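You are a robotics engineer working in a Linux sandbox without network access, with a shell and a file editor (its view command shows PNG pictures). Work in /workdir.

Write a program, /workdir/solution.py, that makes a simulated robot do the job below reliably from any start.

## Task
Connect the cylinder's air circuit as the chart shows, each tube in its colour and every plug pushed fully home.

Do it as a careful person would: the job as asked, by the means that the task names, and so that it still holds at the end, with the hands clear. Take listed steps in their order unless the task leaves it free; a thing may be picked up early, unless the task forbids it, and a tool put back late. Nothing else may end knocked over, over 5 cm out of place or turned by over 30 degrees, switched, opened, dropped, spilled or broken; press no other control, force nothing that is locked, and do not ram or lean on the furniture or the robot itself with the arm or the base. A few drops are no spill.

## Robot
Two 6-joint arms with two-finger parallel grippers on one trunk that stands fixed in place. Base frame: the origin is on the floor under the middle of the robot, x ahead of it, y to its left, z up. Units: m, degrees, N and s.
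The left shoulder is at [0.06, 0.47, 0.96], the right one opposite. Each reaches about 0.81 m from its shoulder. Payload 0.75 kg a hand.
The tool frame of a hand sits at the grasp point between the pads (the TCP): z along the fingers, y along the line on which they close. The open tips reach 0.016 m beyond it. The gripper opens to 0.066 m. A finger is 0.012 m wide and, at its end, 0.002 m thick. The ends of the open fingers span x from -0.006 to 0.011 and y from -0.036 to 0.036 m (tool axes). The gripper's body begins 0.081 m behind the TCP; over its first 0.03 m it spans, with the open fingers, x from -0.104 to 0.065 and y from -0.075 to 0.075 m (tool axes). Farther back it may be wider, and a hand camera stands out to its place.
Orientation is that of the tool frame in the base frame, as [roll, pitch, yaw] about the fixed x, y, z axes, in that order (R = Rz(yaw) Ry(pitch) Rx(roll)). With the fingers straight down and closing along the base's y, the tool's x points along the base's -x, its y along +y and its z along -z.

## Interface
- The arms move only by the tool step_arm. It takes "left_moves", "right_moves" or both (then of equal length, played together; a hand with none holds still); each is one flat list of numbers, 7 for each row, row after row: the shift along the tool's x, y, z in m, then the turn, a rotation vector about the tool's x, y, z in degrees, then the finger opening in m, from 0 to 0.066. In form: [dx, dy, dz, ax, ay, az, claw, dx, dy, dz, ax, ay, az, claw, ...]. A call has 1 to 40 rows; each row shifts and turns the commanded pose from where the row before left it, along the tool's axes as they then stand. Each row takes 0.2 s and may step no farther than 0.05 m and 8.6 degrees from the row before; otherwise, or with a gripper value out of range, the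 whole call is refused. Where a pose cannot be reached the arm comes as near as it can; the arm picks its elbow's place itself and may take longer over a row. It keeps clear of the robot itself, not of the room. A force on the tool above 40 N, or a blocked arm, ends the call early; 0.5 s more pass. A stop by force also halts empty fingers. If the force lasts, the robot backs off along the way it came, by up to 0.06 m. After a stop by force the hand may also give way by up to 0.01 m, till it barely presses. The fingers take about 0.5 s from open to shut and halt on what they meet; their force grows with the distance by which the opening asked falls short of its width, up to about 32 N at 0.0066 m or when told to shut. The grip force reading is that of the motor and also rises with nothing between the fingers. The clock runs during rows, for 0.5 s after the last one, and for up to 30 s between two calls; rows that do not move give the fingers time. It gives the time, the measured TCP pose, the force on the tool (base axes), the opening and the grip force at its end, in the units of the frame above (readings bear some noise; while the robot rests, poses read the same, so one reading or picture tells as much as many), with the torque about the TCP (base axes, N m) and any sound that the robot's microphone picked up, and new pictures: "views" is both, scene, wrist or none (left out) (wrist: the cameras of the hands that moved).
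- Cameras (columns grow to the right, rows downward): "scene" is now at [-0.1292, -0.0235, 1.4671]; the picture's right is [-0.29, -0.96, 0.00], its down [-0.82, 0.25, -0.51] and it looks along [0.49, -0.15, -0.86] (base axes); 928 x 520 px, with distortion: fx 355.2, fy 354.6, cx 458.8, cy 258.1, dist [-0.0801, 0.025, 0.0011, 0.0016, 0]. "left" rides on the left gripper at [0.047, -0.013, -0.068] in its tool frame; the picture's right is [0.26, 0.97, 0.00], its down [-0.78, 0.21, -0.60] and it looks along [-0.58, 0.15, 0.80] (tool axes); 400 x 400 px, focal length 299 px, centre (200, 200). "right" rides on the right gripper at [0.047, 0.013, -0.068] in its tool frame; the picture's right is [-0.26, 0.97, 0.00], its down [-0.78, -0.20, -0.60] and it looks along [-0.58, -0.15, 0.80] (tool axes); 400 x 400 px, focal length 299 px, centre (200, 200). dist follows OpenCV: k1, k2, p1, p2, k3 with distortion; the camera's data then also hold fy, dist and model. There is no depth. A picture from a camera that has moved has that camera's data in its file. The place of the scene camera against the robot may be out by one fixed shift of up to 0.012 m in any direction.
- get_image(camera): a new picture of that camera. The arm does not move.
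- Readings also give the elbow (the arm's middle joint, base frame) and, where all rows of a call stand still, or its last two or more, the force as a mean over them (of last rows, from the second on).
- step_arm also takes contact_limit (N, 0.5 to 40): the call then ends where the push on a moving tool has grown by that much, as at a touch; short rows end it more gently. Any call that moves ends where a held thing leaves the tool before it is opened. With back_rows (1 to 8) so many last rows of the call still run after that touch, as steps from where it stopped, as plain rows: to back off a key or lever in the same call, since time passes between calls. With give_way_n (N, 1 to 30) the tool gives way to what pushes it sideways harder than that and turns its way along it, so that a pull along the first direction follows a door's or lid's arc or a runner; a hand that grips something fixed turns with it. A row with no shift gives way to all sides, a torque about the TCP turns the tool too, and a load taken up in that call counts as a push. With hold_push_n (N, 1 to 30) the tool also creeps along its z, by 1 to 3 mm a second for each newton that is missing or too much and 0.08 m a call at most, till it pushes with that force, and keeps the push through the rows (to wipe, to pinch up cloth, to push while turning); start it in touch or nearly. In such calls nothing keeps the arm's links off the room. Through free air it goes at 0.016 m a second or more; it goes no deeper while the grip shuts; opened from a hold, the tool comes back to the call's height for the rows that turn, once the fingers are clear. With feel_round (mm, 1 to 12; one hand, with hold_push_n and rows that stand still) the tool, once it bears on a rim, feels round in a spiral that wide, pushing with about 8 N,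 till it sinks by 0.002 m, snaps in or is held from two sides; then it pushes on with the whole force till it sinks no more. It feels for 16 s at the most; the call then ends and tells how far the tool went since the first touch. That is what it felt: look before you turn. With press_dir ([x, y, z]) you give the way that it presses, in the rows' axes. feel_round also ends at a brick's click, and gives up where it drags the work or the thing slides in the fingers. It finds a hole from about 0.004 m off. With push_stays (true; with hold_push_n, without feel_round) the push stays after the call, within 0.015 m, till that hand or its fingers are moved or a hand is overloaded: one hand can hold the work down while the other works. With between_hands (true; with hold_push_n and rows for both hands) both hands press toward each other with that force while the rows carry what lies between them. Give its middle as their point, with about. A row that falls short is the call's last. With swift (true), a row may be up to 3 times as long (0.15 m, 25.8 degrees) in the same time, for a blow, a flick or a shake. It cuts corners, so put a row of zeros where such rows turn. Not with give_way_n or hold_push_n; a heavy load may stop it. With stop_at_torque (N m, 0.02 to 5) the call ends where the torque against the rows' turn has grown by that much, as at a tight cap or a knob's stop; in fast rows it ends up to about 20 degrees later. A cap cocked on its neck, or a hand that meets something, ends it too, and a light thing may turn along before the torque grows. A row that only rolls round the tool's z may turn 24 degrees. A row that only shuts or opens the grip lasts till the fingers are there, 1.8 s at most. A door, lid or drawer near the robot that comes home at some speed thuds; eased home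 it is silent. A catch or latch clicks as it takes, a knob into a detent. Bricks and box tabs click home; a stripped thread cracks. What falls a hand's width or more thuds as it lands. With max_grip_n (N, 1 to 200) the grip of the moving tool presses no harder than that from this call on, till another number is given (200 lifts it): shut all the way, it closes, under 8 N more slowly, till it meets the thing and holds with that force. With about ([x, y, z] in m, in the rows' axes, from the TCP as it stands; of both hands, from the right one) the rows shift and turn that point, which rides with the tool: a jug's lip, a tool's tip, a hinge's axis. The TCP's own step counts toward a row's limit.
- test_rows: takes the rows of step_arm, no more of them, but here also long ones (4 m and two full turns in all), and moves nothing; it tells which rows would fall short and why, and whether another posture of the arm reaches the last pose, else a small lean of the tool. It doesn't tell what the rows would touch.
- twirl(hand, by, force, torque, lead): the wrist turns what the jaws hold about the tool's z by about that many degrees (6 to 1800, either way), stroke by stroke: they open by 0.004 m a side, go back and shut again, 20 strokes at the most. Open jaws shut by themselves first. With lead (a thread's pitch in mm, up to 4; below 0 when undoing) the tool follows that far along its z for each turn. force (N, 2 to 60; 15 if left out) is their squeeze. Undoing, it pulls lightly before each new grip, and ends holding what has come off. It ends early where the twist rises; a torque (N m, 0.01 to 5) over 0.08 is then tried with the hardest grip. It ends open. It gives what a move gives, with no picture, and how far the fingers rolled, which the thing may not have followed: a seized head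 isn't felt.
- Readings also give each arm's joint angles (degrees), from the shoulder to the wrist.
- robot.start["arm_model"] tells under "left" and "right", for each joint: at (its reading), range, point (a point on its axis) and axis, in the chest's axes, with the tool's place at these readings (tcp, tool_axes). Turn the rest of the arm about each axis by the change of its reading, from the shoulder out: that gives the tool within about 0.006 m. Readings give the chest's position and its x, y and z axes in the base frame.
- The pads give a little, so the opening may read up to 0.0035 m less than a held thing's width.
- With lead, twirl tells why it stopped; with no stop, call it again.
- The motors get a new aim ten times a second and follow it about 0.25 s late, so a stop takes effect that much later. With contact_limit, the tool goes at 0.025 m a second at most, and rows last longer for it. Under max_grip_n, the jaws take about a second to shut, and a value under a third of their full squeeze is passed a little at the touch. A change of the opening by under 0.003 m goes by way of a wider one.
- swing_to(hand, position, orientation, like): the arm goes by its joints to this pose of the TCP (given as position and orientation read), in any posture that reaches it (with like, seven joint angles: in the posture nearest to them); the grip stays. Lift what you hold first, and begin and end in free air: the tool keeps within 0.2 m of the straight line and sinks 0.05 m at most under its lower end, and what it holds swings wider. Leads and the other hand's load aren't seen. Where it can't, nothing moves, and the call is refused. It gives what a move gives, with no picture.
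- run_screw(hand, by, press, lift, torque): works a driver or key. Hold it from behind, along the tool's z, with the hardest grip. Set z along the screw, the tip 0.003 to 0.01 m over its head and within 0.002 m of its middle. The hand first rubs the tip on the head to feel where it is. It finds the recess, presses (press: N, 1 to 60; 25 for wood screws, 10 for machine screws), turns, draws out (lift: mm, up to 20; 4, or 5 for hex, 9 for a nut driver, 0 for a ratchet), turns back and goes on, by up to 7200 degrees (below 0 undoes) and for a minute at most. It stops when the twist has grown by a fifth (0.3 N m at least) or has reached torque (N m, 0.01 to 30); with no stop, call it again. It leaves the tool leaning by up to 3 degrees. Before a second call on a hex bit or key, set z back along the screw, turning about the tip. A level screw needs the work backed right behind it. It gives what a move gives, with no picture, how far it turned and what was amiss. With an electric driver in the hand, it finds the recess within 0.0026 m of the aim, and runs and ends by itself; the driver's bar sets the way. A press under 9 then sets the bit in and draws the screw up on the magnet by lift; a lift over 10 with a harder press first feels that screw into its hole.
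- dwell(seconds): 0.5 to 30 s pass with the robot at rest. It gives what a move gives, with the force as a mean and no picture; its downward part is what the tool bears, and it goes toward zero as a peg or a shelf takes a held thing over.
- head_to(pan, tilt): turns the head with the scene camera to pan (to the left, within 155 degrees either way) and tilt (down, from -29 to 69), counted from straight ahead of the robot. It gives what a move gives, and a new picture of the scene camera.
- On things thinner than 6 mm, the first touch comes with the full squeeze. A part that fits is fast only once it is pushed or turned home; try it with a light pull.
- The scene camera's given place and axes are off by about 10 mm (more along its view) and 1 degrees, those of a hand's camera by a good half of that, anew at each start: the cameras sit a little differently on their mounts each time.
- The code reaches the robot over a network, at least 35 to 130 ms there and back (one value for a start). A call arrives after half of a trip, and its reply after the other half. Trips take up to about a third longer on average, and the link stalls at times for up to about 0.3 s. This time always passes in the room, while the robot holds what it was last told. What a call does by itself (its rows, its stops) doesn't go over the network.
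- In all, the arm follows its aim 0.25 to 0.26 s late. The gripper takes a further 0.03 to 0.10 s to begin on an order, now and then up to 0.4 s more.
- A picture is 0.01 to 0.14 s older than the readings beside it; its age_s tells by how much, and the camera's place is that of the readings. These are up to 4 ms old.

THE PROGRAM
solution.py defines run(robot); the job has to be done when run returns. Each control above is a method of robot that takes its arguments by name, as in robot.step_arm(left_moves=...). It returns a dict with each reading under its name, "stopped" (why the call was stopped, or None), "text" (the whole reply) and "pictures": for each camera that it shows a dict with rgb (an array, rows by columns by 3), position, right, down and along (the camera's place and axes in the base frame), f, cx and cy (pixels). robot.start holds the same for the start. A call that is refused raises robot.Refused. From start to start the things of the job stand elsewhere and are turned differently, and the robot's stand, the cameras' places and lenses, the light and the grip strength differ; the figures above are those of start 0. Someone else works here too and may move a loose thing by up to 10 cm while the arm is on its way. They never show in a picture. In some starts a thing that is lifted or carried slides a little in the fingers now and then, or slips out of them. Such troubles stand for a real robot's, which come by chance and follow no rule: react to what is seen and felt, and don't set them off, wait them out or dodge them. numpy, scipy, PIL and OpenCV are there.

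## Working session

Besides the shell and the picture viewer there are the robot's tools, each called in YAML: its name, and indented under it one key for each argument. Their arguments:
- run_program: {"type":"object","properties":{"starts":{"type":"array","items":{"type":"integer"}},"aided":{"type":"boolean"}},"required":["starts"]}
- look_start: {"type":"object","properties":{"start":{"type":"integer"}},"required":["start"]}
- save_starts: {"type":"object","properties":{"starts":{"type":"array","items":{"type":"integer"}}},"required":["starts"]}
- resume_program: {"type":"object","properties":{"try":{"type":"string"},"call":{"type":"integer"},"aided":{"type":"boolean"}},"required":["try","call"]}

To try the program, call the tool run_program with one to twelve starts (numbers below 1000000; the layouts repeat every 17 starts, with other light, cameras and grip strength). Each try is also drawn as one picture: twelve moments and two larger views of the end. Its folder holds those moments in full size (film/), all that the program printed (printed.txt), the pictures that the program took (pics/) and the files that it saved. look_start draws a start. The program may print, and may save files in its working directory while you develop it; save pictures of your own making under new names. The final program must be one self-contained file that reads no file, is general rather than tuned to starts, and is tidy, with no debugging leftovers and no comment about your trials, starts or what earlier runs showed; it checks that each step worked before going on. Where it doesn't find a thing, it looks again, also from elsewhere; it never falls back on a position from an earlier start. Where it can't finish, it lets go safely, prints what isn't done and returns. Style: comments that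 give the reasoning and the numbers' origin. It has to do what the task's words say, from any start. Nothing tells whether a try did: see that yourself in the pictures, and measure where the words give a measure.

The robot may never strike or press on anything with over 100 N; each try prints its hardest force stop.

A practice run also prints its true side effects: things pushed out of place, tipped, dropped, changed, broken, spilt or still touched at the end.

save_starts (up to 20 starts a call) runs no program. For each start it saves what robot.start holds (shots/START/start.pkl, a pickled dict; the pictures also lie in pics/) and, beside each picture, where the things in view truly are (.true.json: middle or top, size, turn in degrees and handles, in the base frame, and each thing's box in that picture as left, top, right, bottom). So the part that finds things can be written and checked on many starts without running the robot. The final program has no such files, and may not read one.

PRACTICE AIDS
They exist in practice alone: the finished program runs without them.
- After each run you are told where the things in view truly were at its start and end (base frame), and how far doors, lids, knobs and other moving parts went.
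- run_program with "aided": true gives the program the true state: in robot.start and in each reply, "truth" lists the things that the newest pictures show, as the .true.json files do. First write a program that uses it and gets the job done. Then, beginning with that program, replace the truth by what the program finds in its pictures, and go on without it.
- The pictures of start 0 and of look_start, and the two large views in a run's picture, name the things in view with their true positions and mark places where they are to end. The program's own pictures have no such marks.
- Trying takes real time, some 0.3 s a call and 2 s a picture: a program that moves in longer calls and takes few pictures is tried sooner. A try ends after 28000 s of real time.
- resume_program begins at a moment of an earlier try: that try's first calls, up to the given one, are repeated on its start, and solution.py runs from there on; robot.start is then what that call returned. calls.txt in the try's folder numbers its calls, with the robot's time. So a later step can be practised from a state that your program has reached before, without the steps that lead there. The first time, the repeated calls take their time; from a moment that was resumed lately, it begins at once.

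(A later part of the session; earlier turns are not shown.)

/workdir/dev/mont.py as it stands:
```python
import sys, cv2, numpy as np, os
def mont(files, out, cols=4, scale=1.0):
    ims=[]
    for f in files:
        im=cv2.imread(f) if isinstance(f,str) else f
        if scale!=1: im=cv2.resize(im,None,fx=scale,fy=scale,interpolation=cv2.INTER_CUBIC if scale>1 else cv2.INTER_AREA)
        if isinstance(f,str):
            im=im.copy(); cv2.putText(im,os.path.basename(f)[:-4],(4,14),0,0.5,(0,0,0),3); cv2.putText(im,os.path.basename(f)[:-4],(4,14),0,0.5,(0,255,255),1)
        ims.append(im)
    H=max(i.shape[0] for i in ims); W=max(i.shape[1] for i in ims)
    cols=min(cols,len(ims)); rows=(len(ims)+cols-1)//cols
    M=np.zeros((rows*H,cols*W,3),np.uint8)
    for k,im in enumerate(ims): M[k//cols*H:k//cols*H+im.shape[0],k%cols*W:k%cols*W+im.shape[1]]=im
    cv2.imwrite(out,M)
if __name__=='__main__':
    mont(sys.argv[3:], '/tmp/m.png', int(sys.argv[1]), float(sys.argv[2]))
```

```bash
cd /workdir/dev; cat parts/30_bench.py parts/35_plan.py
```

```text
# The circuit on the chart: tube colour and its two ports. M is the main valve, P the push-button
# valve, A and B the distributor, C and R the cylinder's ends.
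CIRCUIT = [("red", "C", "M4"), ("yellow", "M14", "P2"), ("blue", "M1", "B"), ("blue", "P1", "A"), ("red", "R", "M2")]

# The board is one fixed assembly, square to the bench. Its measures are in mm from the top of port
# M14, taken from the hand cameras' pictures: ports as (x, y), parts as (x0, x1, y0, y1, top).
TABLE, PORT_TOP = 0.740, 0.791
PORTS = {name: np.array([x, y, 0]) / 1000 for name, (x, y) in {
    "M14": (0, 0), "M1": (-26, -64), "M4": (26, -42), "M2": (26, -88), "C": (140, 69), "R": (140, -51),
    "P2": (50, 102), "P1": (50, 144), "B": (-35, 114), "A": (-35, 164)}.items()}
PARTS = {name: np.array(box) / 1000 for name, box in {
    "plate": (-100, 173, -135, 220, -35), "valve": (-56, 42, -109, 17, -13), "silencers": (-78, -56, -92, -35, -18),
    "button valve": (17, 66, 77, 205, -13), "button": (34, 66, 170, 202, 2), "distributor": (-63, -17, 88, 185, -13),
    "hose": (-92, -63, 170, 186, -15), "cylinder": (112, 150, -110, 88, -13)}.items()}

# A plug is a coloured sleeve, a hex nut and a stem. Its middle is where sleeve and nut meet.
PLUG_HALF, PLUG_RADIUS, STEM = 0.0195, 0.0065, 0.012
# The two corners of a finger's end in the tool frame, the one on the camera's side first.
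FINGERTIP = np.array([[0.009, 0, 0.016], [-0.003, 0, 0.016]])


def hand_points(hand, opening):
    """Points on the outside of a hand, in its tool frame; the first eight are the fingertips' corners."""
    def box(xs, ys, zs):
        return [(x, y, z) for x in xs for y in ys for z in zs]

    points = []
    for share in (0, 0.15, 0.3, 0.5, 0.75, 1):
        x, y = FINGERTIP[:, 0] + np.array([0.022, -0.026]) * share, opening / 2 + 0.002 + 0.028 * share
        points += box(x, (-y, -opening / 2, opening / 2, y), [FINGERTIP[0, 2] - 0.074 * share])
    camera = -0.013 if hand == "left" else 0.013
    points += box((0.04, 0.065), camera + np.array([-0.012, 0, 0.012]), (-0.068, -0.09))
    points += box((-0.02, 0.02), np.linspace(-0.075, 0.075, 11), (-0.081, -0.108))
    points += box((-0.12, -0.1, -0.08, -0.05), (-0.02, -0.007, 0.007, 0.02), (-0.107, -0.13, -0.15))
    points += box((-0.035, 0.035), (-0.035, 0, 0.035), (-0.13, -0.16, -0.19, -0.22))
    return np.array(points)


class Bench:
    """Where the board is, which ports are plugged, and how high things stand on the bench."""

    def __init__(self, origin):
        self.origin, self.plugged = origin, set()

    def port(self, name):
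        return self.origin + PORTS[name]

    def height(self, points, margin=0.0):
        """Top of what stands under each point or within `margin` of it."""
        ports = [(x - 0.008, x + 0.008, y - 0.008, y + 0.008, 0.035 * (name in self.plugged)) for name, (x, y, _) in PORTS.items()]
        x0, x1, y0, y1, top = np.array([*PARTS.values(), *ports]).T
        x, y = np.moveaxis(points[..., None, :2] - self.origin[:2], -1, 0)
        margin = np.asarray(margin)[..., None]
        over = (x0 - margin < x) & (x < x1 + margin) & (y0 - margin < y) & (y < y1 + margin)
        return np.where(over, PORT_TOP + top, TABLE).max(-1)

    def clearance(self, hand, place, axes, opening):
        """Least height of the hand over the bench, the fingertips apart. Far from them its place is less sure."""
        local = hand_points(hand, opening)[8:]
        points = place + local @ axes.T
        return (points[:, 2] - self.height(points, 0.003 + 0.08 * np.linalg.norm(local, axis=1))).min()


def within_reach(hand, place, axes, near=None):
    """Joint angles for a pose if the arm has room there for the small moves that follow, else None."""
    q = inverse(hand, place, axes, near)
    margin = np.array([5, 3, 6, 8, 5, 8])
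    return q if q is not None and np.all((JOINT_LOW + margin <= q) & (q <= JOINT_HIGH - margin)) else None


def seat(slant, flipped=False):
    """Middle and direction, in the tool frame, of a plug that is well gripped with the fingers at `slant` to it.

    The fingertips reach past the axis by nearly the plug's radius, and stay behind the nut:
    gripped by the nut, which is wider than the sleeve, a plug pivots at a light touch.
    """
    s, c = np.sin(np.radians(slant)), np.cos(np.radians(slant))
    tip, below = np.array([[s, 0, c], [-c, 0, s]]) * [-1 if flipped else 1, 1, 1]
    return tip * ((FINGERTIP @ tip).max() + 0.0025) + below * ((FINGERTIP @ below).max() - 0.0057), tip


def grasp_pose(middle, tip, slant, roll=0, flipped=False):
    """TCP and tool axes to grip a plug with the fingers at `slant` to its direction, rolled about it."""
    above = rot_about(tip * np.radians(roll)) @ unit(UP - tip * tip[2])
    s, c = np.sin(np.radians(slant)), np.cos(np.radians(slant))
    z, x = c * tip - s * above, (s * tip + c * above) * (-1 if flipped else 1)
    axes = np.c_[x, np.cross(z, x), z]
    return middle - axes @ seat(slant, flipped)[0], axes


def plugging_pose(port, azimuth, slant):
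    """TCP and tool axes with a plug home in a port."""
    axes = leaning(azimuth, slant)
    return port + UP * (PLUG_HALF - STEM) - axes @ seat(slant)[0], axes


def best_grasp(bench, hand, middle, tip, slants, flips=(False,), rolls=(0, -8, 8)):
    """The most forgiving of these grasps that is in reach and clear, as (cost, slant, swing, roll, flipped), or None.

    `swing` is how far the hand is turned off the plug's direction; the closing pads bring the plug into line.
    """
    choices = [(abs(slant - slants[0]) / 10 + (swing / 12) ** 2 + (roll / 6) ** 2, slant, swing, roll, flipped)
               for slant in slants for swing in (0, -10, 10, -20, 20, -28, 28) for roll in rolls for flipped in flips]
    for choice in sorted(choices):
        _, slant, swing, roll, flipped = choice
        place, axes = grasp_pose(middle, rot_z(swing) @ tip, slant, roll, flipped)
        if all(within_reach(hand, place + UP * h, axes) is not None for h in (0, 0.08)) and bench.clearance(hand, place, axes, 0.026) > 0.004:
            return choice
    return None
```

```bash
cd /workdir/dev; cat parts/40_vision.py; cat devhooks.py lib.py
```

```text
class View:
    """A picture with its camera, whose place and axes can be corrected by a shift and a turn in its own frame."""

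    def __init__(self, picture, shift=(0, 0, 0), turn=np.eye(3)):
        axes = np.column_stack([picture[key] for key in ("right", "down", "along")])
        self.place, self.axes = picture["position"] + axes @ shift, axes @ turn
        self.focal = np.array([picture["f"], picture.get("fy", picture["f"])])
        self.centre = np.array([picture["cx"], picture["cy"]]) - 0.5
        self.distortion = np.array(picture.get("dist", np.zeros(5)), float)
        rgb = picture["rgb"].astype(np.float32)
        # Bench, board and wall are grey, so the nearly grey pixels give the camera's colour cast.
        high = rgb.max(2)
        grey = (high - rgb.min(2) < 0.25 * high) & (high > 70) & (high < 245)
        if grey.sum() > 500:
            rgb /= np.median(rgb[grey] / rgb[grey].mean(1, keepdims=True), 0)
        r, g, b = np.moveaxis(rgb, 2, 0)
        self.light = rgb.max(2)
        # Each tint is about zero on grey and on the other colours, and is scaled so that on its own
        # colour it equals the brightness.
        self.tint = {"red": (r - 1.3 * g + 0.3 * b) / 0.8, "yellow": (np.minimum(r, g) - b) / 0.7,
                     "blue": (b - np.maximum(r, g)) / 0.5, "teal": (g - r - np.abs(g - b)) / 0.55,
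                     "green": (g - np.maximum(r, b)) / 0.45}

    def share(self, colour, blur=0.6):
        """How much of each pixel has this colour, from 0 to 1, whether in light or in shade."""
        return cv2.GaussianBlur(np.clip(self.tint[colour] / (self.light + 8), 0, 1), (0, 0), blur)

    def project(self, points):
        local = (points - self.place) @ self.axes
        x, y = np.moveaxis(local[..., :2] / np.maximum(local[..., 2:], 1e-3), -1, 0)
        if self.distortion.any():
            k1, k2, p1, p2, k3 = self.distortion
            rr = x * x + y * y
            radial = 1 + rr * (k1 + rr * (k2 + rr * k3))
            x, y = x * radial + 2 * p1 * x * y + p2 * (rr + 2 * x * x), y * radial + p1 * (rr + 2 * y * y) + 2 * p2 * x * y
        return np.stack([x, y], -1) * self.focal + self.centre

    def sample(self, image, points):
        """Values of an image where these points show in it; zero outside it."""
        pixels = np.clip(self.project(points), -9, 9999).astype(np.float32)
        return cv2.remap(image, pixels.reshape(-1, pixels.shape[-2], 2), None, cv2.INTER_LINEAR).reshape(pixels.shape[:-1])

    def rays(self, pixels):
        flat = cv2.undistortPoints(((pixels - self.centre) / self.focal).reshape(-1, 1, 2), np.eye(3), self.distortion)[:, 0]
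        return unit(np.c_[flat, np.ones(len(flat))] @ self.axes.T)

    def pixel_size(self, point):
        return (point - self.place) @ self.axes[:, 2] / self.focal[0]


def climb(score, spread, stages, firmness, count=600):
    """Parameters near zero that give the best score, found by the cross-entropy method.

    `score` takes rows of parameters and a stage, from coarse to fine. `spread` is how far each
    parameter is expected from zero; straying by that much costs `firmness` of the score.
    """
    random = np.random.default_rng(0)
    mean, scatter = np.zeros(len(spread)), np.eye(len(spread))
    for stage in stages:
        trials = random.multivariate_normal(mean, scatter, count, method="cholesky")
        value = score(trials * spread, stage) - firmness * (trials**2).sum(1)
        best = trials[np.argsort(-value)[:count // 12]] - mean
        mean, scatter = mean + best.mean(0), 0.75 * best.T @ best / len(best) + 0.25 * scatter
    return mean * spread


def camera_shift(view, place, axes, gap):
    """How far a hand camera sits from its given place, by where it sees the open fingers' corners against the wall."""
    dark = (cv2.GaussianBlur(view.light, (0, 0), 0.7) < np.percentile(view.light[:250], [10, 75]).mean()).astype(np.uint8)
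    patches = cv2.connectedComponents(cv2.morphologyEx(dark, cv2.MORPH_OPEN, np.ones((3, 3))))[1]
    corners, seen = place + (FINGERTIP[0] + np.outer([-1, 1], [0, gap / 2, 0])) @ axes.T, []
    for side, corner in zip((-1, 1), corners):
        # Each finger runs in from one side of the picture; its corner is the point farthest up and inward.
        edge = patches[:, 0 if side < 0 else -1]
        if not edge.any():
            return None
        pixels = np.argwhere(patches == np.bincount(edge[edge > 0]).argmax())[:, ::-1]
        outward = unit(view.project(corner + axes @ [0.001, -0.0005 * side, 0]) - view.project(corner))
        far = pixels @ outward
        seen.append(pixels[far > far.max() - 1].mean(0) + 2 * outward)
    fit = least_squares(lambda shift: (view.project(corners - view.axes @ shift) - seen).ravel(), np.zeros(3), x_scale=0.001)
    return fit.x if np.abs(fit.fun).max() < 4 and np.linalg.norm(fit.x) < 0.025 else None


BOARD_MARKS = {
    "blue": np.array(list(PORTS.values())) - UP * 0.003,
    "green": np.array([[0.05, 0.186, -0.001]]),
    "teal": np.array([[x, y, -0.013] for x, y in ((0.03, -0.015), (0.03, -0.065), (-0.005, -0.022), (-0.02, -0.092), (-0.042, -0.085))]),
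}


def board_match(view, maps, place):
    """Mean share of the right colour at the board's marks, where `place` carries them from the board's frame."""
    return np.concatenate([view.sample(maps[colour], place(marks)) for colour, marks in BOARD_MARKS.items()], -1).mean(-1)


def find_board(view):
    """Roughly where port M14 is in a picture of the whole bench."""
    grid = np.stack(np.meshgrid(np.arange(0.25, 0.65, 0.004), np.arange(-0.35, 0.3, 0.004), [PORT_TOP]), -1).reshape(-1, 1, 3)
    maps = {colour: view.share(colour, 0.005 / view.pixel_size(grid.mean((0, 1)))) for colour in BOARD_MARKS}
    return grid[board_match(view, maps, lambda marks: grid + marks).argmax(), 0]


def fit_board(view, origin, pivot, shift, turn):
    """Place of port M14, turn about `pivot` that brings the board onto its picture, and how well it matches.

    `shift` (m) and `turn` (degrees) are the errors to be expected.
    """
    blurs = [0.012] * 3 + [0.008] * 4 + [0.005] * 6 + [0.0035] * 10
    maps = {blur: {colour: view.share(colour, blur / view.pixel_size(origin)) for colour in BOARD_MARKS} for blur in set(blurs)}

    def score(trials, blur):
        turns = Rotation.from_rotvec(trials[:, 3:]).as_matrix().transpose(0, 2, 1)
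        return board_match(view, maps[blur], lambda marks: pivot + (origin + trials[:, None, :3] + marks - pivot) @ turns)

    best = climb(score, np.repeat([shift, np.radians(turn)], 3), blurs, 0.001, 2400)
    return origin + best[:3], rot_about(best[3:]), score(best[None], blurs[-1])[0]


def contrast(view, image, outline, outward, width):
    """How much more of a tint lies just inside an outline than just outside, at each of its points."""
    return view.sample(image, outline - outward * width) - view.sample(image, outline + outward * width)


def fit_port(view, port, spread):
    """Middle of a port's top, from its blue collar and the light ring round its bore, and how well they match."""
    around = np.array([heading(a) for a in range(0, 360, 15)])
    side = unit(np.cross(UP, port - view.place))
    flanks = np.array([sign * side * 0.0075 - UP * depth for sign in (-1, 1) for depth in (0.002, 0.004, 0.006)])
    outline = np.r_[around * 0.0075, around * 0.0039, flanks]
    outward = np.r_[around, -around, np.repeat([-side, side], 3, 0)]
    coarse, fine = view.share("blue", 1.2), cv2.GaussianBlur(view.tint["blue"], (0, 0), 0.6)
    # Collars are 15 mm wide and at least 42 mm apart: first the best place on a grid, then its edges.
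    ray = unit(port - view.place)
    steps = np.arange(-2 * spread, 2 * spread, 0.0008)
    grid = np.stack(np.meshgrid(steps, steps, steps[::8]), -1).reshape(-1, 3)
    grid = grid[np.linalg.norm(grid, axis=1) < 2 * spread]
    places = port + grid @ np.array([side, np.cross(side, ray), ray])
    rough = np.concatenate([contrast(view, coarse, part[:, None] + outline[::2], outward[::2], 0.0016).mean(1)
                            for part in np.array_split(places, len(places) // 20000 + 1)])
    port = places[(rough - 0.02 * (grid**2).sum(1) / spread**2).argmax()]
    level = max(np.percentile(view.sample(fine, port + around * 0.0057), 75), 30)
    port = port + climb(lambda trials, width: contrast(view, fine, port + trials[:, None] + outline, outward, width).mean(1) / level,
                        np.full(3, 0.003), [0.0012] * 5 + [0.0007] * 12, 0.0005)
    return port, contrast(view, view.share("blue"), port + outline, outward, 0.0012)[:48].mean()


# A plug's look from afar, as (distance ahead of its middle in mm, distance aside, weight): colour on the
# sleeve and on the tube behind it, none beside them or on the metal ahead.
PLUG_PATTERN = np.array([(s, t, 1 / 12) for s in (-2.5, -7, -11.5, -16) for t in (-4, 0, 4)]
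                        + [(s, 0, 0.5 / 3) for s in (-23, -27, -31)]
                        + [(s, t, -0.8 / 6) for s in (-3, -9, -15) for t in (-10, 10)]
                        + [(s, t, -0.6 / 5) for s, t in ((4, -4), (4, 4), (7, 0), (11, 0), (16, 0))]
                        + [(s, t, -0.4 / 4) for s in (-24, -29) for t in (-6.5, 6.5)])


def find_plugs(view, colour, bench, hidden=()):
    """Lying plugs of a colour as (match, middle, direction), the best first. Colour near `hidden` points is left out."""
    share = view.share(colour, 0.4)
    for point in hidden:
        cv2.circle(share, np.round(view.project(point) * 8).astype(int), int(8 * 0.009 / view.pixel_size(point)), 0, -1, shift=3)
    size = np.clip(0.004 * view.focal[0] / ((view.place[2] - TABLE) / max(-view.axes[2, 2], 0.6)), 1.2, 12)
    blurred = cv2.GaussianBlur(share, (0, 0), size)
    peaks = np.argwhere((blurred > 0.3) & (blurred == cv2.dilate(blurred, np.ones((5, 5)))))[:, ::-1]
    tips = np.array([heading(a) for a in range(0, 360, 10)])
    nudges = np.array([(x, y, 0) for x in range(-4, 5, 2) for y in range(-4, 5, 2)]) / 1000
    found = []
    for ray in view.rays(peaks.astype(float)) if len(peaks) else ():
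        if ray[2] > -0.25:
            continue
        # Walk down the ray to where a sleeve would rest on what stands there.
        levels = np.arange(PORT_TOP - 0.013, TABLE - 0.001, -0.002)
        line = view.place + np.outer((levels + PLUG_RADIUS - view.place[2]) / ray[2], ray)
        sleeve = line[np.argmax(bench.height(line) >= levels - 0.001)]
        aside = unit(np.cross(tips, ray))
        pattern = (tips[:, None] * (PLUG_PATTERN[:, :1] + 9.5) + aside[:, None] * PLUG_PATTERN[:, 1:2]) / 1000
        match = view.sample(share, sleeve + nudges[:, None, None] + pattern) @ PLUG_PATTERN[:, 2]
        i, j = np.unravel_index(match.argmax(), match.shape)
        found.append((match[i, j], sleeve + nudges[i] + tips[j] * 0.0095, tips[j]))
    distinct = []
    for plug in sorted(found, key=lambda plug: -plug[0]):
        if all(np.linalg.norm(plug[1] - other[1]) > 0.014 for other in distinct):
            distinct.append(plug)
    return distinct


def sleeve_outline(eye, middles, tips):
    """Points on the outline of plugs' sleeves as seen from `eye`, and the outward direction at each.

    A sleeve is 12 mm wide at the nut and 13 mm at its shoulder, 15.3 mm back, from where it narrows to 9 mm.
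    """
    sight = middles - eye
    aside = unit(np.cross(tips, sight))
    near = np.cross(tips, aside)
    # Of the rear rim, the half that sticks out: the far one when seen from behind.
    rear = near * -np.sign(((sight - tips * PLUG_HALF) * tips).sum(1, keepdims=True))
    points, outward = [], []
    for sign in (-1, 1):
        for back in (1.5, 4, 6.5, 9, 11, 13, 14.3):
            points.append(-back * tips + sign * (6 + back / 30.6) * aside)
            outward.append(sign * aside)
        for back in (16.7, 18.1):
            points.append(-back * tips + sign * (6.5 - (back - 15.3) / 2.1) * aside)
            outward.append(0.9 * sign * aside - 0.43 * tips)
        for t in (2.9, 3.4, 3.9):
            points.append(-19.5 * tips + sign * t * aside + np.sqrt(4.5**2 - t * t) * rear)
            outward.append(-tips)
        for t in (0.6, 1.8, 3, 4.2, 5):
            points.append(sign * t * aside + np.sqrt(36 - t * t) * near)
            outward.append(tips)
    return middles[:, None] + np.stack(points, 1) / 1000, np.stack(outward, 1)


def fit_plug(view, colour, middle, tip, frame, shifts, turns):
    """Middle and direction of a plug from its sleeve's outline, and how well that matches.

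    It is expected off by `shifts` (m) along the columns of `frame` and by `turns` (degrees) about them.
    """
    tint = cv2.GaussianBlur(view.tint[colour], (0, 0), 0.6)
    inside = view.sample(tint, middle - np.outer(np.linspace(0.003, 0.016, 8), tip))
    level = max(np.percentile(inside, 70), 25)
    tint = np.clip(tint / level, 0, 1)

    def poses(trials):
        return middle + trials[:, :3] @ frame.T, unit(tip + np.cross(trials[:, 3:] @ frame.T, tip))

    def score(trials, width):
        return contrast(view, tint, *sleeve_outline(view.place, *poses(trials)), max(width, 1.3 * view.pixel_size(middle))).mean(1)

    best = climb(score, np.r_[shifts, np.radians(turns)], [0.002] * 4 + [0.001] * 6 + [0.0004] * 14, 0.002)
    middles, tips = poses(best[None])
    return middles[0], tips[0], contrast(view, view.share(colour), *sleeve_outline(view.place, middles, tips), 0.001).mean()



# ---- development only ----
import pickle, time, os
LOG=[]
def near(r,name,p):
    c=[t for t in r.get('truth',[]) if t['name']==name]
    return min(c,key=lambda t:np.linalg.norm(np.array(t['centre'])-p)) if c else None
def plugs(r,col): return [(t['centre'],t.get('yaw'),t.get('tilt')) for t in r.get('truth',[]) if t['name']==col+' tube plug']
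def said(r): return [l for l in r['text'].split('\n') if not l.startswith(('left','right','chest','head','t:'))]
def mm(v): return (np.asarray(v)*1000).round(1)
class Spy:
    """logs every call"""
    def __init__(s,robot): s._r=robot; s.start=robot.start; s.Refused=robot.Refused; s.n=0; s.log=[]
    def __getattr__(s,name):
        f=getattr(s._r,name)
        def g(**kw):
            r=f(**kw); s.n+=1
            s.log.append((s.n,name,kw,{k:v for k,v in r.items() if k!='pictures'}))
            if r.get('stopped'): print('!! call',s.n,name,'t',r.get('t'),'stopped:',r['stopped'],[ (r[h+'_position'],r[h+'_force'],r[h+'_joint angles']) for h in ('left','right') if h+'_moves' in kw])
            for l in r['text'].split('\n'):
                if l.startswith('heard'): print('   call',s.n,l)
            return r
        return g
    def dump(s): pickle.dump(s.log,open('log.pkl','wb'))
M14S=[(.481,-.074),(.478,-.057),(.442,-.009),(.425,.069),(.469,.039),(.39,-.018),(.388,-.09),(.378,-.085),(.37,-.005),(.37,-.084),(.46,-.005),(.424,.052),(.378,-.067),(.487,-.106),(.436,-.082),(.363,-.129),(.382,.077)]
def start_no(): return int(os.getcwd().split('start')[-1].split('_')[0])
PICS=[]
def snap(robot,cam,tag,A=None):
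    r=robot.get_image(camera=cam); p=r['pictures'][cam]
    PICS.append(dict(tag=tag,cam=cam,pic=p,truth=r.get('truth'),place=None if A is None else A.place,axes=None if A is None else A.axes,gap=None if A is None else A.gap)); return r
def dump_pics():
    for p in PICS:
        if 'rgb' in p['pic']: p['pic']=dict(p['pic']); p['pic']['png']=cv2.imencode('.png',p['pic'].pop('rgb'))[1]
    pickle.dump(PICS,open('pics.pkl','wb'))
import glob,os,json,pickle,sys
import numpy as np, cv2
def load_parts(ns):
    for f in sorted(glob.glob('/workdir/dev/parts/*.py')): exec(compile(open(f).read(),f,'exec'),ns)
def pic(f):
    d=json.load(open(f[:-4]+'.json')); d['rgb']=cv2.imread(f)[...,::-1].copy()
    for k in ('position','right','down','along','dist'):
        if k in d: d[k]=np.array(d[k])
    return d
M14S=[(.481,-.074),(.478,-.057),(.442,-.009),(.425,.069),(.469,.039),(.39,-.018),(.388,-.09),(.378,-.085),(.37,-.005),(.37,-.084),(.46,-.005),(.424,.052),(.378,-.067),(.487,-.106),(.436,-.082),(.363,-.129),(.382,.077)]
def pics(run):
    P=pickle.load(open('/workdir/runs/%s/pics.pkl'%run,'rb'))
    for p in P: p['pic']['rgb']=cv2.imdecode(p['pic'].pop('png'),1); p['run']=run
    return P
def bgr(p): return np.ascontiguousarray(p['rgb'][...,::-1])
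def label(im,t):
    im=im.copy(); cv2.putText(im,t,(4,14),0,0.5,(0,0,0),3); cv2.putText(im,t,(4,14),0,0.5,(0,255,255),1); return im
from mont import mont
def calls(run,a,b,h):
    for n,name,kw,r in pickle.load(open('/workdir/runs/%s/log.pkl'%run,'rb')):
        if a<=n<=b: print(n,name,len(kw.get(h+'_moves',[]))//7,r.get('t'),r.get(h+'_position'),r.get(h+'_force'),r.get(h+'_finger_gap'),r.get(h+'_grip_force'),r.get(h+'_joint angles'),r.get('stopped'))
```

View /workdir/start0/pics/000_scene.png

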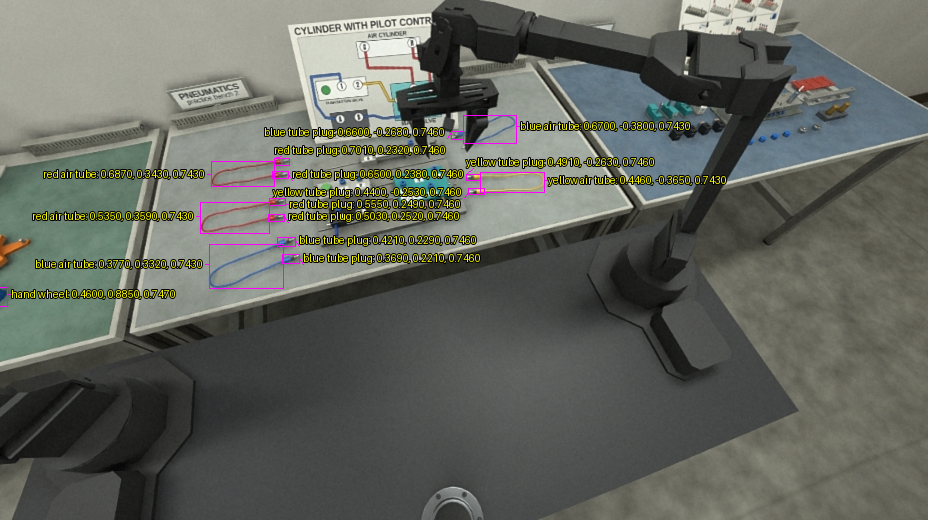

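```bash
cd /workdir/dev; cat exp/mech.py exp/data.py mont.py; cat /tmp/t1.py; ls ../runs ../shots
```

```text
REL=dict(M14=(0,0),M1=(-26,-64),M4=(26,-42),M2=(26,-88),C=(140,69),R=(140,-51),P2=(50,102),P1=(50,144),B=(-35,114),A=(-35,164))
def run(robot):
    robot=Spy(robot)
    m14=np.array([*M14S[start_no()%17],0.791]); P={k:m14+np.array([*v,0])/1000 for k,v in REL.items()}
    L,R=Arm(robot,'left'),Arm(robot,'right'); sg={'left':1,'right':-1}
    def park(A):
        A.travel(np.array([*A.place[:2],max(A.place[2],1.0)]),A.axes,step=0.04) if A.place[2]<0.97 and inverse(A.hand,np.array([*A.place[:2],1.0]),A.axes) is not None else None
        A.travel(np.array([0.3,0.5*sg[A.hand],1.1]),leaning(-30*sg[A.hand],10),step=0.045)
    def scene(col):
        r=robot.get_image(camera='scene'); print('  scene',robot.n,plugs(r,col)); return r
    def theta(A,p):
        d=np.linalg.norm((p-SHOULDER[A.hand])[:2]); return float(np.clip(50+(d-0.73)*400,50,62))
    def pick(A,col,t,az,th):
        c=np.array(t['centre']); a=t['yaw']+90
        if abs((a-az+180)%360-180)>90: a+=180
        print('pick',A.hand,col,c,a,t['tilt'])
        tip=heading(a); T=leaning(a+180,th-90); g=c-0.008*tip-0.009*T[:,2]; g[2]=c[2]+0.0075
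        A.opening=0.03
        A.travel(g+[0,0,0.14],T,step=0.04); A.travel(g+[0,0,0.015],T); A.settle(g+[0,0,0.012],0.001)
        robot.get_image(camera=A.hand)
        A.follow([A.nearby(g)],push=-1*UP)
        A.opening=0; A.send([A.aim]); print('  gap',A.gap,mm(A.place-g))
        A.travel(A.place+[0,0,0.05],T)
        r=robot.get_image(camera=A.hand); print('  held',near(r,col+' tube plug',A.place),A.gap)
        return T
    def lay(A,col,T0,T,land,d,length,endz):
        A.travel(np.array([*(A.place[:2]*0.6+SHOULDER[A.hand][:2]*0.4),1.12]) if np.linalg.norm((A.place-SHOULDER[A.hand])[:2])>0.55 else np.array([*A.place[:2],1.12]),T0)
        off=unit((land-SHOULDER[A.hand])*[1,1,0])*0.05
        for i in range(2):
            p=land-off; p[2]=1.12
            A.travel(p,T); robot.dwell(seconds=1.0)
            r=scene(col); c=[t for t in r['truth'] if t['name']==col+' tube plug' and 0.77<t['centre'][2]<0.9 and np.linalg.norm((t['centre']-A.place)[:2])<0.15]
            if not c: break
            off=np.array(c[0]['centre'])-A.place; off[2]=0
        p=land-off; p[2]=1.06; A.travel(p,T)
        p=land+d*0.18; p[2]=0.97; A.travel(p,T)
        p=land+d*length; p[2]=endz; A.travel(p,T)
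        scene(col)
    def insert(A,col,name,th,high=0.1):
        port=P[name]; TI=leaning(bearing(port-SHOULDER[A.hand]),th+2)
        A.travel(port+[0,0,high],TI); A.travel(port+[0,0,0.045],TI)
        def cen():
            r=robot.get_image(camera=A.hand); t=near(r,col+' tube plug',A.place); return np.array(t['centre']),t['tilt'],t['yaw']
        off=[]
        for i in range(3):
            c,ti,ya=cen(); off.append(c-A.place)
            A.settle(port+[0,0,0.024+0.003*(2-i)]-np.mean(off,0))
        off=np.mean(off,0); goal=port-off
        def st(tag):
            c,ti,ya=cen(); print('  ',name,tag,'t',A.reply['t'],'read',mm(A.place+off-port),'true',mm(c-port),ti,A.force); return c
        st('hover')
        A.follow([A.nearby(goal+[0,0,0.018])],push=-1*UP)
        if (A.place+off-port)[2]>0.016:
            d=A.command[1].T@-UP
            A.read(robot.step_arm(**{A.hand+'_moves':[0,0,0,0,0,0,0]*5},hold_push_n=5,feel_round=4,press_dir=[float(x) for x in d])); A.command,A.aim=(A.place,A.axes),A.joints
        st('feel')
        base=A.place.copy(); base[2]=goal[2]+0.0077
        for F in (5,10,15,20):
            A.follow([A.nearby(base)],push=-F*UP)
            print('     F',F,mm(A.place+off-port),A.force)
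            if 'snap' in A.reply['text']: break
        st('end')
        A.follow([A.nearby(A.place)],push=0*UP)
        A.opening=0.03; A.send([A.aim])
        A.travel(A.place-TI[:,2]*0.06,TI); A.travel(A.place-TI[:,2]*0.06+[0,0,0.1],TI)
    def loose(r,col,p):
        c=[t for t in r['truth'] if t['name']==col+' tube plug' and t['tilt']>40]
        return min(c,key=lambda t:np.linalg.norm((t['centre']-p)[:2]))
    park(L); park(R); r=robot.head_to(pan=0,tilt=48)
    strip=lambda y: np.array([m14[0]-0.155,m14[1]+y,0.746])
    Y=np.array([0,1.,0])
    def both(A,col,src,az,first,second,land):
        th=theta(A,P[first]); T=pick(A,col,loose(scene(col),col,src),az,th)
        s=sg[A.hand]
        lay(A,col,T,leaning(bearing(land-SHOULDER[A.hand]),th),land,Y*s,0.34,0.86)
        insert(A,col,first,th); park(A)
        th=theta(A,P[second]); t=loose(scene(col),col,land); T=pick(A,col,t,-90*s,th)
        mid=(P[first]+P[second])/2; mid[2]=1.0; mid[0]-=0.05
        A.travel(mid,leaning(bearing(mid-SHOULDER[A.hand]),th))
        insert(A,col,second,th,0.16); park(A); scene(col)
    try:
        both(L,'red',m14+[0,0.3,0],-90,'M4','C',strip(-0.08))
        T=pick(L,'red',loose(scene('red'),'red',m14+[0.1,0.3,0]),-90,50)
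        T2=leaning(90,-40)
        lay(L,'red',T,leaning(-70,50),strip(0.22),-Y,0.30,0.86)
        L.travel(strip(-0.13)+[0,0,0.012],T2); L.opening=0.03; L.send([L.aim]); L.travel(L.place+[0,0,0.1],T2); park(L)
        both(R,'red',strip(0.22),90,'M2','R',strip(0.1))
        both(R,'yellow',m14+[0,-0.2,0],90,'M14','P2',strip(0.12))
        both(R,'blue',m14+[0.1,-0.2,0],90,'M1','B',strip(0.12))
        both(L,'blue',m14+[-0.1,0.3,0],-90,'P1','A',strip(0.02))
    finally:
        robot.dump()
def run(robot):
    robot=Spy(robot)
    m14=np.array([*M14S[start_no()%17],0.791]); B=Bench(m14)
    L,R=Arm(robot,'left'),Arm(robot,'right'); sg={'left':1,'right':-1}
    def park(A):
        A.opening=0.066
        A.travel(np.array([0.3,0.5*sg[A.hand],1.1]),leaning(-30*sg[A.hand],10),step=0.045)
    try:
        park(L); park(R); robot.head_to(pan=0,tilt=48); r0=snap(robot,'scene','scene')
        rng=np.random.default_rng(start_no())
        for A in (L,R):
            s=sg[A.hand]; h=A.hand
            snap(robot,h,'park',A)
            P=[t for t in r0['truth'] if t['name'].endswith('plug') and (t['centre'][1]-m14[1])*s>0]
            opts=[]
            for t in P:
                a=t['yaw']+90
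                if np.sin(np.radians(a))*s>0: a+=180
                c=np.array(t['centre']); g=best_grasp(B,h,c,heading(a),(52,56))
                if g and c[0]<m14[0]+0.17: opts.append((t,c,a,g))
            opts=[opts[i] for i in rng.permutation(len(opts))[:2]]
            for t,c,a,g in opts:
                p,T=grasp_pose(c,heading(a+g[2]),g[1],g[3])
                A.opening=0.066; A.travel(p+UP*0.14,T,step=0.04); A.travel(p+UP*0.07,T); snap(robot,h,'look',A)
                A.opening=0.028; A.travel(p+UP*0.02,T); snap(robot,h,'hover',A)
                if t is not opts[-1][0]: A.travel(p+UP*0.14,T)
            A.settle(p+UP*0.01); A.follow([A.nearby(p)],push=-1*UP); A.opening=0; A.send([A.aim]); print(h,t['name'],g,A.gap)
            A.travel(A.place+UP*0.05,T); snap(robot,h,'held '+t['name'].split()[0],A)
            up=p*[1,1,0]+UP*0.93; up[0]=min(up[0],m14[0]+0.05); A.travel(p+UP*0.12,T); A.travel(up,T)
            A.travel(up,leaning(bearing(up-SHOULDER[h]),54))
            for n in (('P1','A','M14','C') if s>0 else ('M1','M4','R','B')):
                q,TI=plugging_pose(B.port(n),bearing(B.port(n)-SHOULDER[h]),54)
                q=q-0.03*unit(TI[:,2]*[1,1,0])
                if within_reach(h,q+UP*0.03,TI) is None: continue
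                A.travel(q+UP*0.06,TI); A.travel(q+UP*0.024,TI); snap(robot,h,'port %s %s'%(n,t['name'].split()[0]),A); A.travel(q+UP*0.06,TI)
            q=m14+[*rng.uniform([-0.15,-0.05],[0.05,0.05]),0.05]+np.array([0,0.06*s,0]); TI=leaning(bearing(q-SHOULDER[h]),54)
            A.travel(q+UP*0.03,TI); A.opening=0.04; A.send([A.aim]); A.travel(q+UP*0.12,TI); park(A)
        snap(robot,'scene','scene2')
        for A in (L,R):
            q=m14+[-0.03,0.06*sg[A.hand]+0.04,0.17]; TI=leaning(bearing(q-SHOULDER[A.hand]),0)
            q-=0.12*unit((q-SHOULDER[A.hand])*[1,1,0])
            if within_reach(A.hand,q,TI) is not None: A.travel(q,TI); snap(robot,A.hand,'survey',A); park(A)
    finally:
        robot.dump(); dump_pics()
import sys, cv2, numpy as np, os
def mont(files, out, cols=4, scale=1.0):
    ims=[]
    for f in files:
        im=cv2.imread(f) if isinstance(f,str) else f
        if scale!=1: im=cv2.resize(im,None,fx=scale,fy=scale,interpolation=cv2.INTER_CUBIC if scale>1 else cv2.INTER_AREA)
        if isinstance(f,str):
            im=im.copy(); cv2.putText(im,os.path.basename(f)[:-4],(4,14),0,0.5,(0,0,0),3); cv2.putText(im,os.path.basename(f)[:-4],(4,14),0,0.5,(0,255,255),1)
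        ims.append(im)
    H=max(i.shape[0] for i in ims); W=max(i.shape[1] for i in ims)
    cols=min(cols,len(ims)); rows=(len(ims)+cols-1)//cols
    M=np.zeros((rows*H,cols*W,3),np.uint8)
    for k,im in enumerate(ims): M[k//cols*H:k//cols*H+im.shape[0],k%cols*W:k%cols*W+im.shape[1]]=im
    cv2.imwrite(out,M)
if __name__=='__main__':
    mont(sys.argv[3:], '/tmp/m.png', int(sys.argv[1]), float(sys.argv[2]))
import sys,time; sys.path.insert(0,'/workdir/dev')
from lib import *; load_parts(globals())
ims=[]
for s in (0,1,2,3,6,7,10,13,15,16):
    P=pics('015_start%d'%s)
    p=P[0]; t0=time.time(); v=View(p['pic']); o=find_board(v); o2,Rr,q=fit_board(v,o,v.place,0.008,0.8)
    axes0=v.axes.copy()
    v.axes=Rr.T@v.axes; v.place=v.place+UP*(PORT_TOP-o2[2]); o2[2]=PORT_TOP
    print(s,o.round(3),o2.round(3),np.degrees(cv2.Rodrigues(Rr)[0].ravel()).round(1),'q %.2f'%q,M14S[s],'%.1fs'%(time.time()-t0))
    B=Bench(o2)
    for p in (P[0],[p for p in P if p['tag']=='scene2'][0]):
        w=View(p['pic']); w.axes,w.place=v.axes,v.place
        im=cv2.resize(bgr(p['pic']),None,fx=2,fy=2,interpolation=cv2.INTER_CUBIC)
        T=[t for t in p['truth'] if t['name'].endswith('plug')]
        for col in ('red','yellow','blue'):
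            F=find_plugs(w,col,B,[B.port(n)-UP*0.003 for n in PORTS] if col=='blue' else ())
            F=[f for f in F if abs(f[1][1]-o2[1]-0.04)<0.5 and -0.25<f[1][0]-o2[0]<0.3]
            tt=[np.array(t['centre']) for t in T if t['name'].startswith(col)]
            print('   ',p['tag'],col,len(tt),' '.join('%.2f(%d)'%(f[0],1000*min([np.linalg.norm(f[1]-c) for c in tt]+[0.999])) for f in F[:7]))
            for f in F:
                if f[0]>0.4:
                    a,b=(w.project(np.array([f[1],f[1]+f[2]*0.03]))*2+0.5).astype(int); cv2.line(im,tuple(a),tuple(b),(255,0,255),1); cv2.putText(im,'%d'%(f[0]*100),tuple(b),0,0.4,(0,0,0),1)
        if p['tag']=='scene2':
            c=(w.project(o2+[0,0.04,0])*2).astype(int); ims.append(label(im[max(c[1]-220,0):c[1]+200,c[0]-400:c[0]+400],str(s)))
mont(ims[:8],'/tmp/m.png',2,1)
../runs:
002_start0
003_start0
004_start0
005_start0
006_start0
007_start0
008_start0
008_start5
009_start0
010_start0
010_start7
011_start0
011_start17
011_start34
012_start0
013_start0
013_start2
014_start0
014_start2
015_start0
015_start1
015_start10
015_start13
015_start15
015_start16
015_start2
015_start3
015_start6
015_start7

../shots:
0
1
10
11
12
13
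14
15
16
2
3
4
5
6
7
8
9
```

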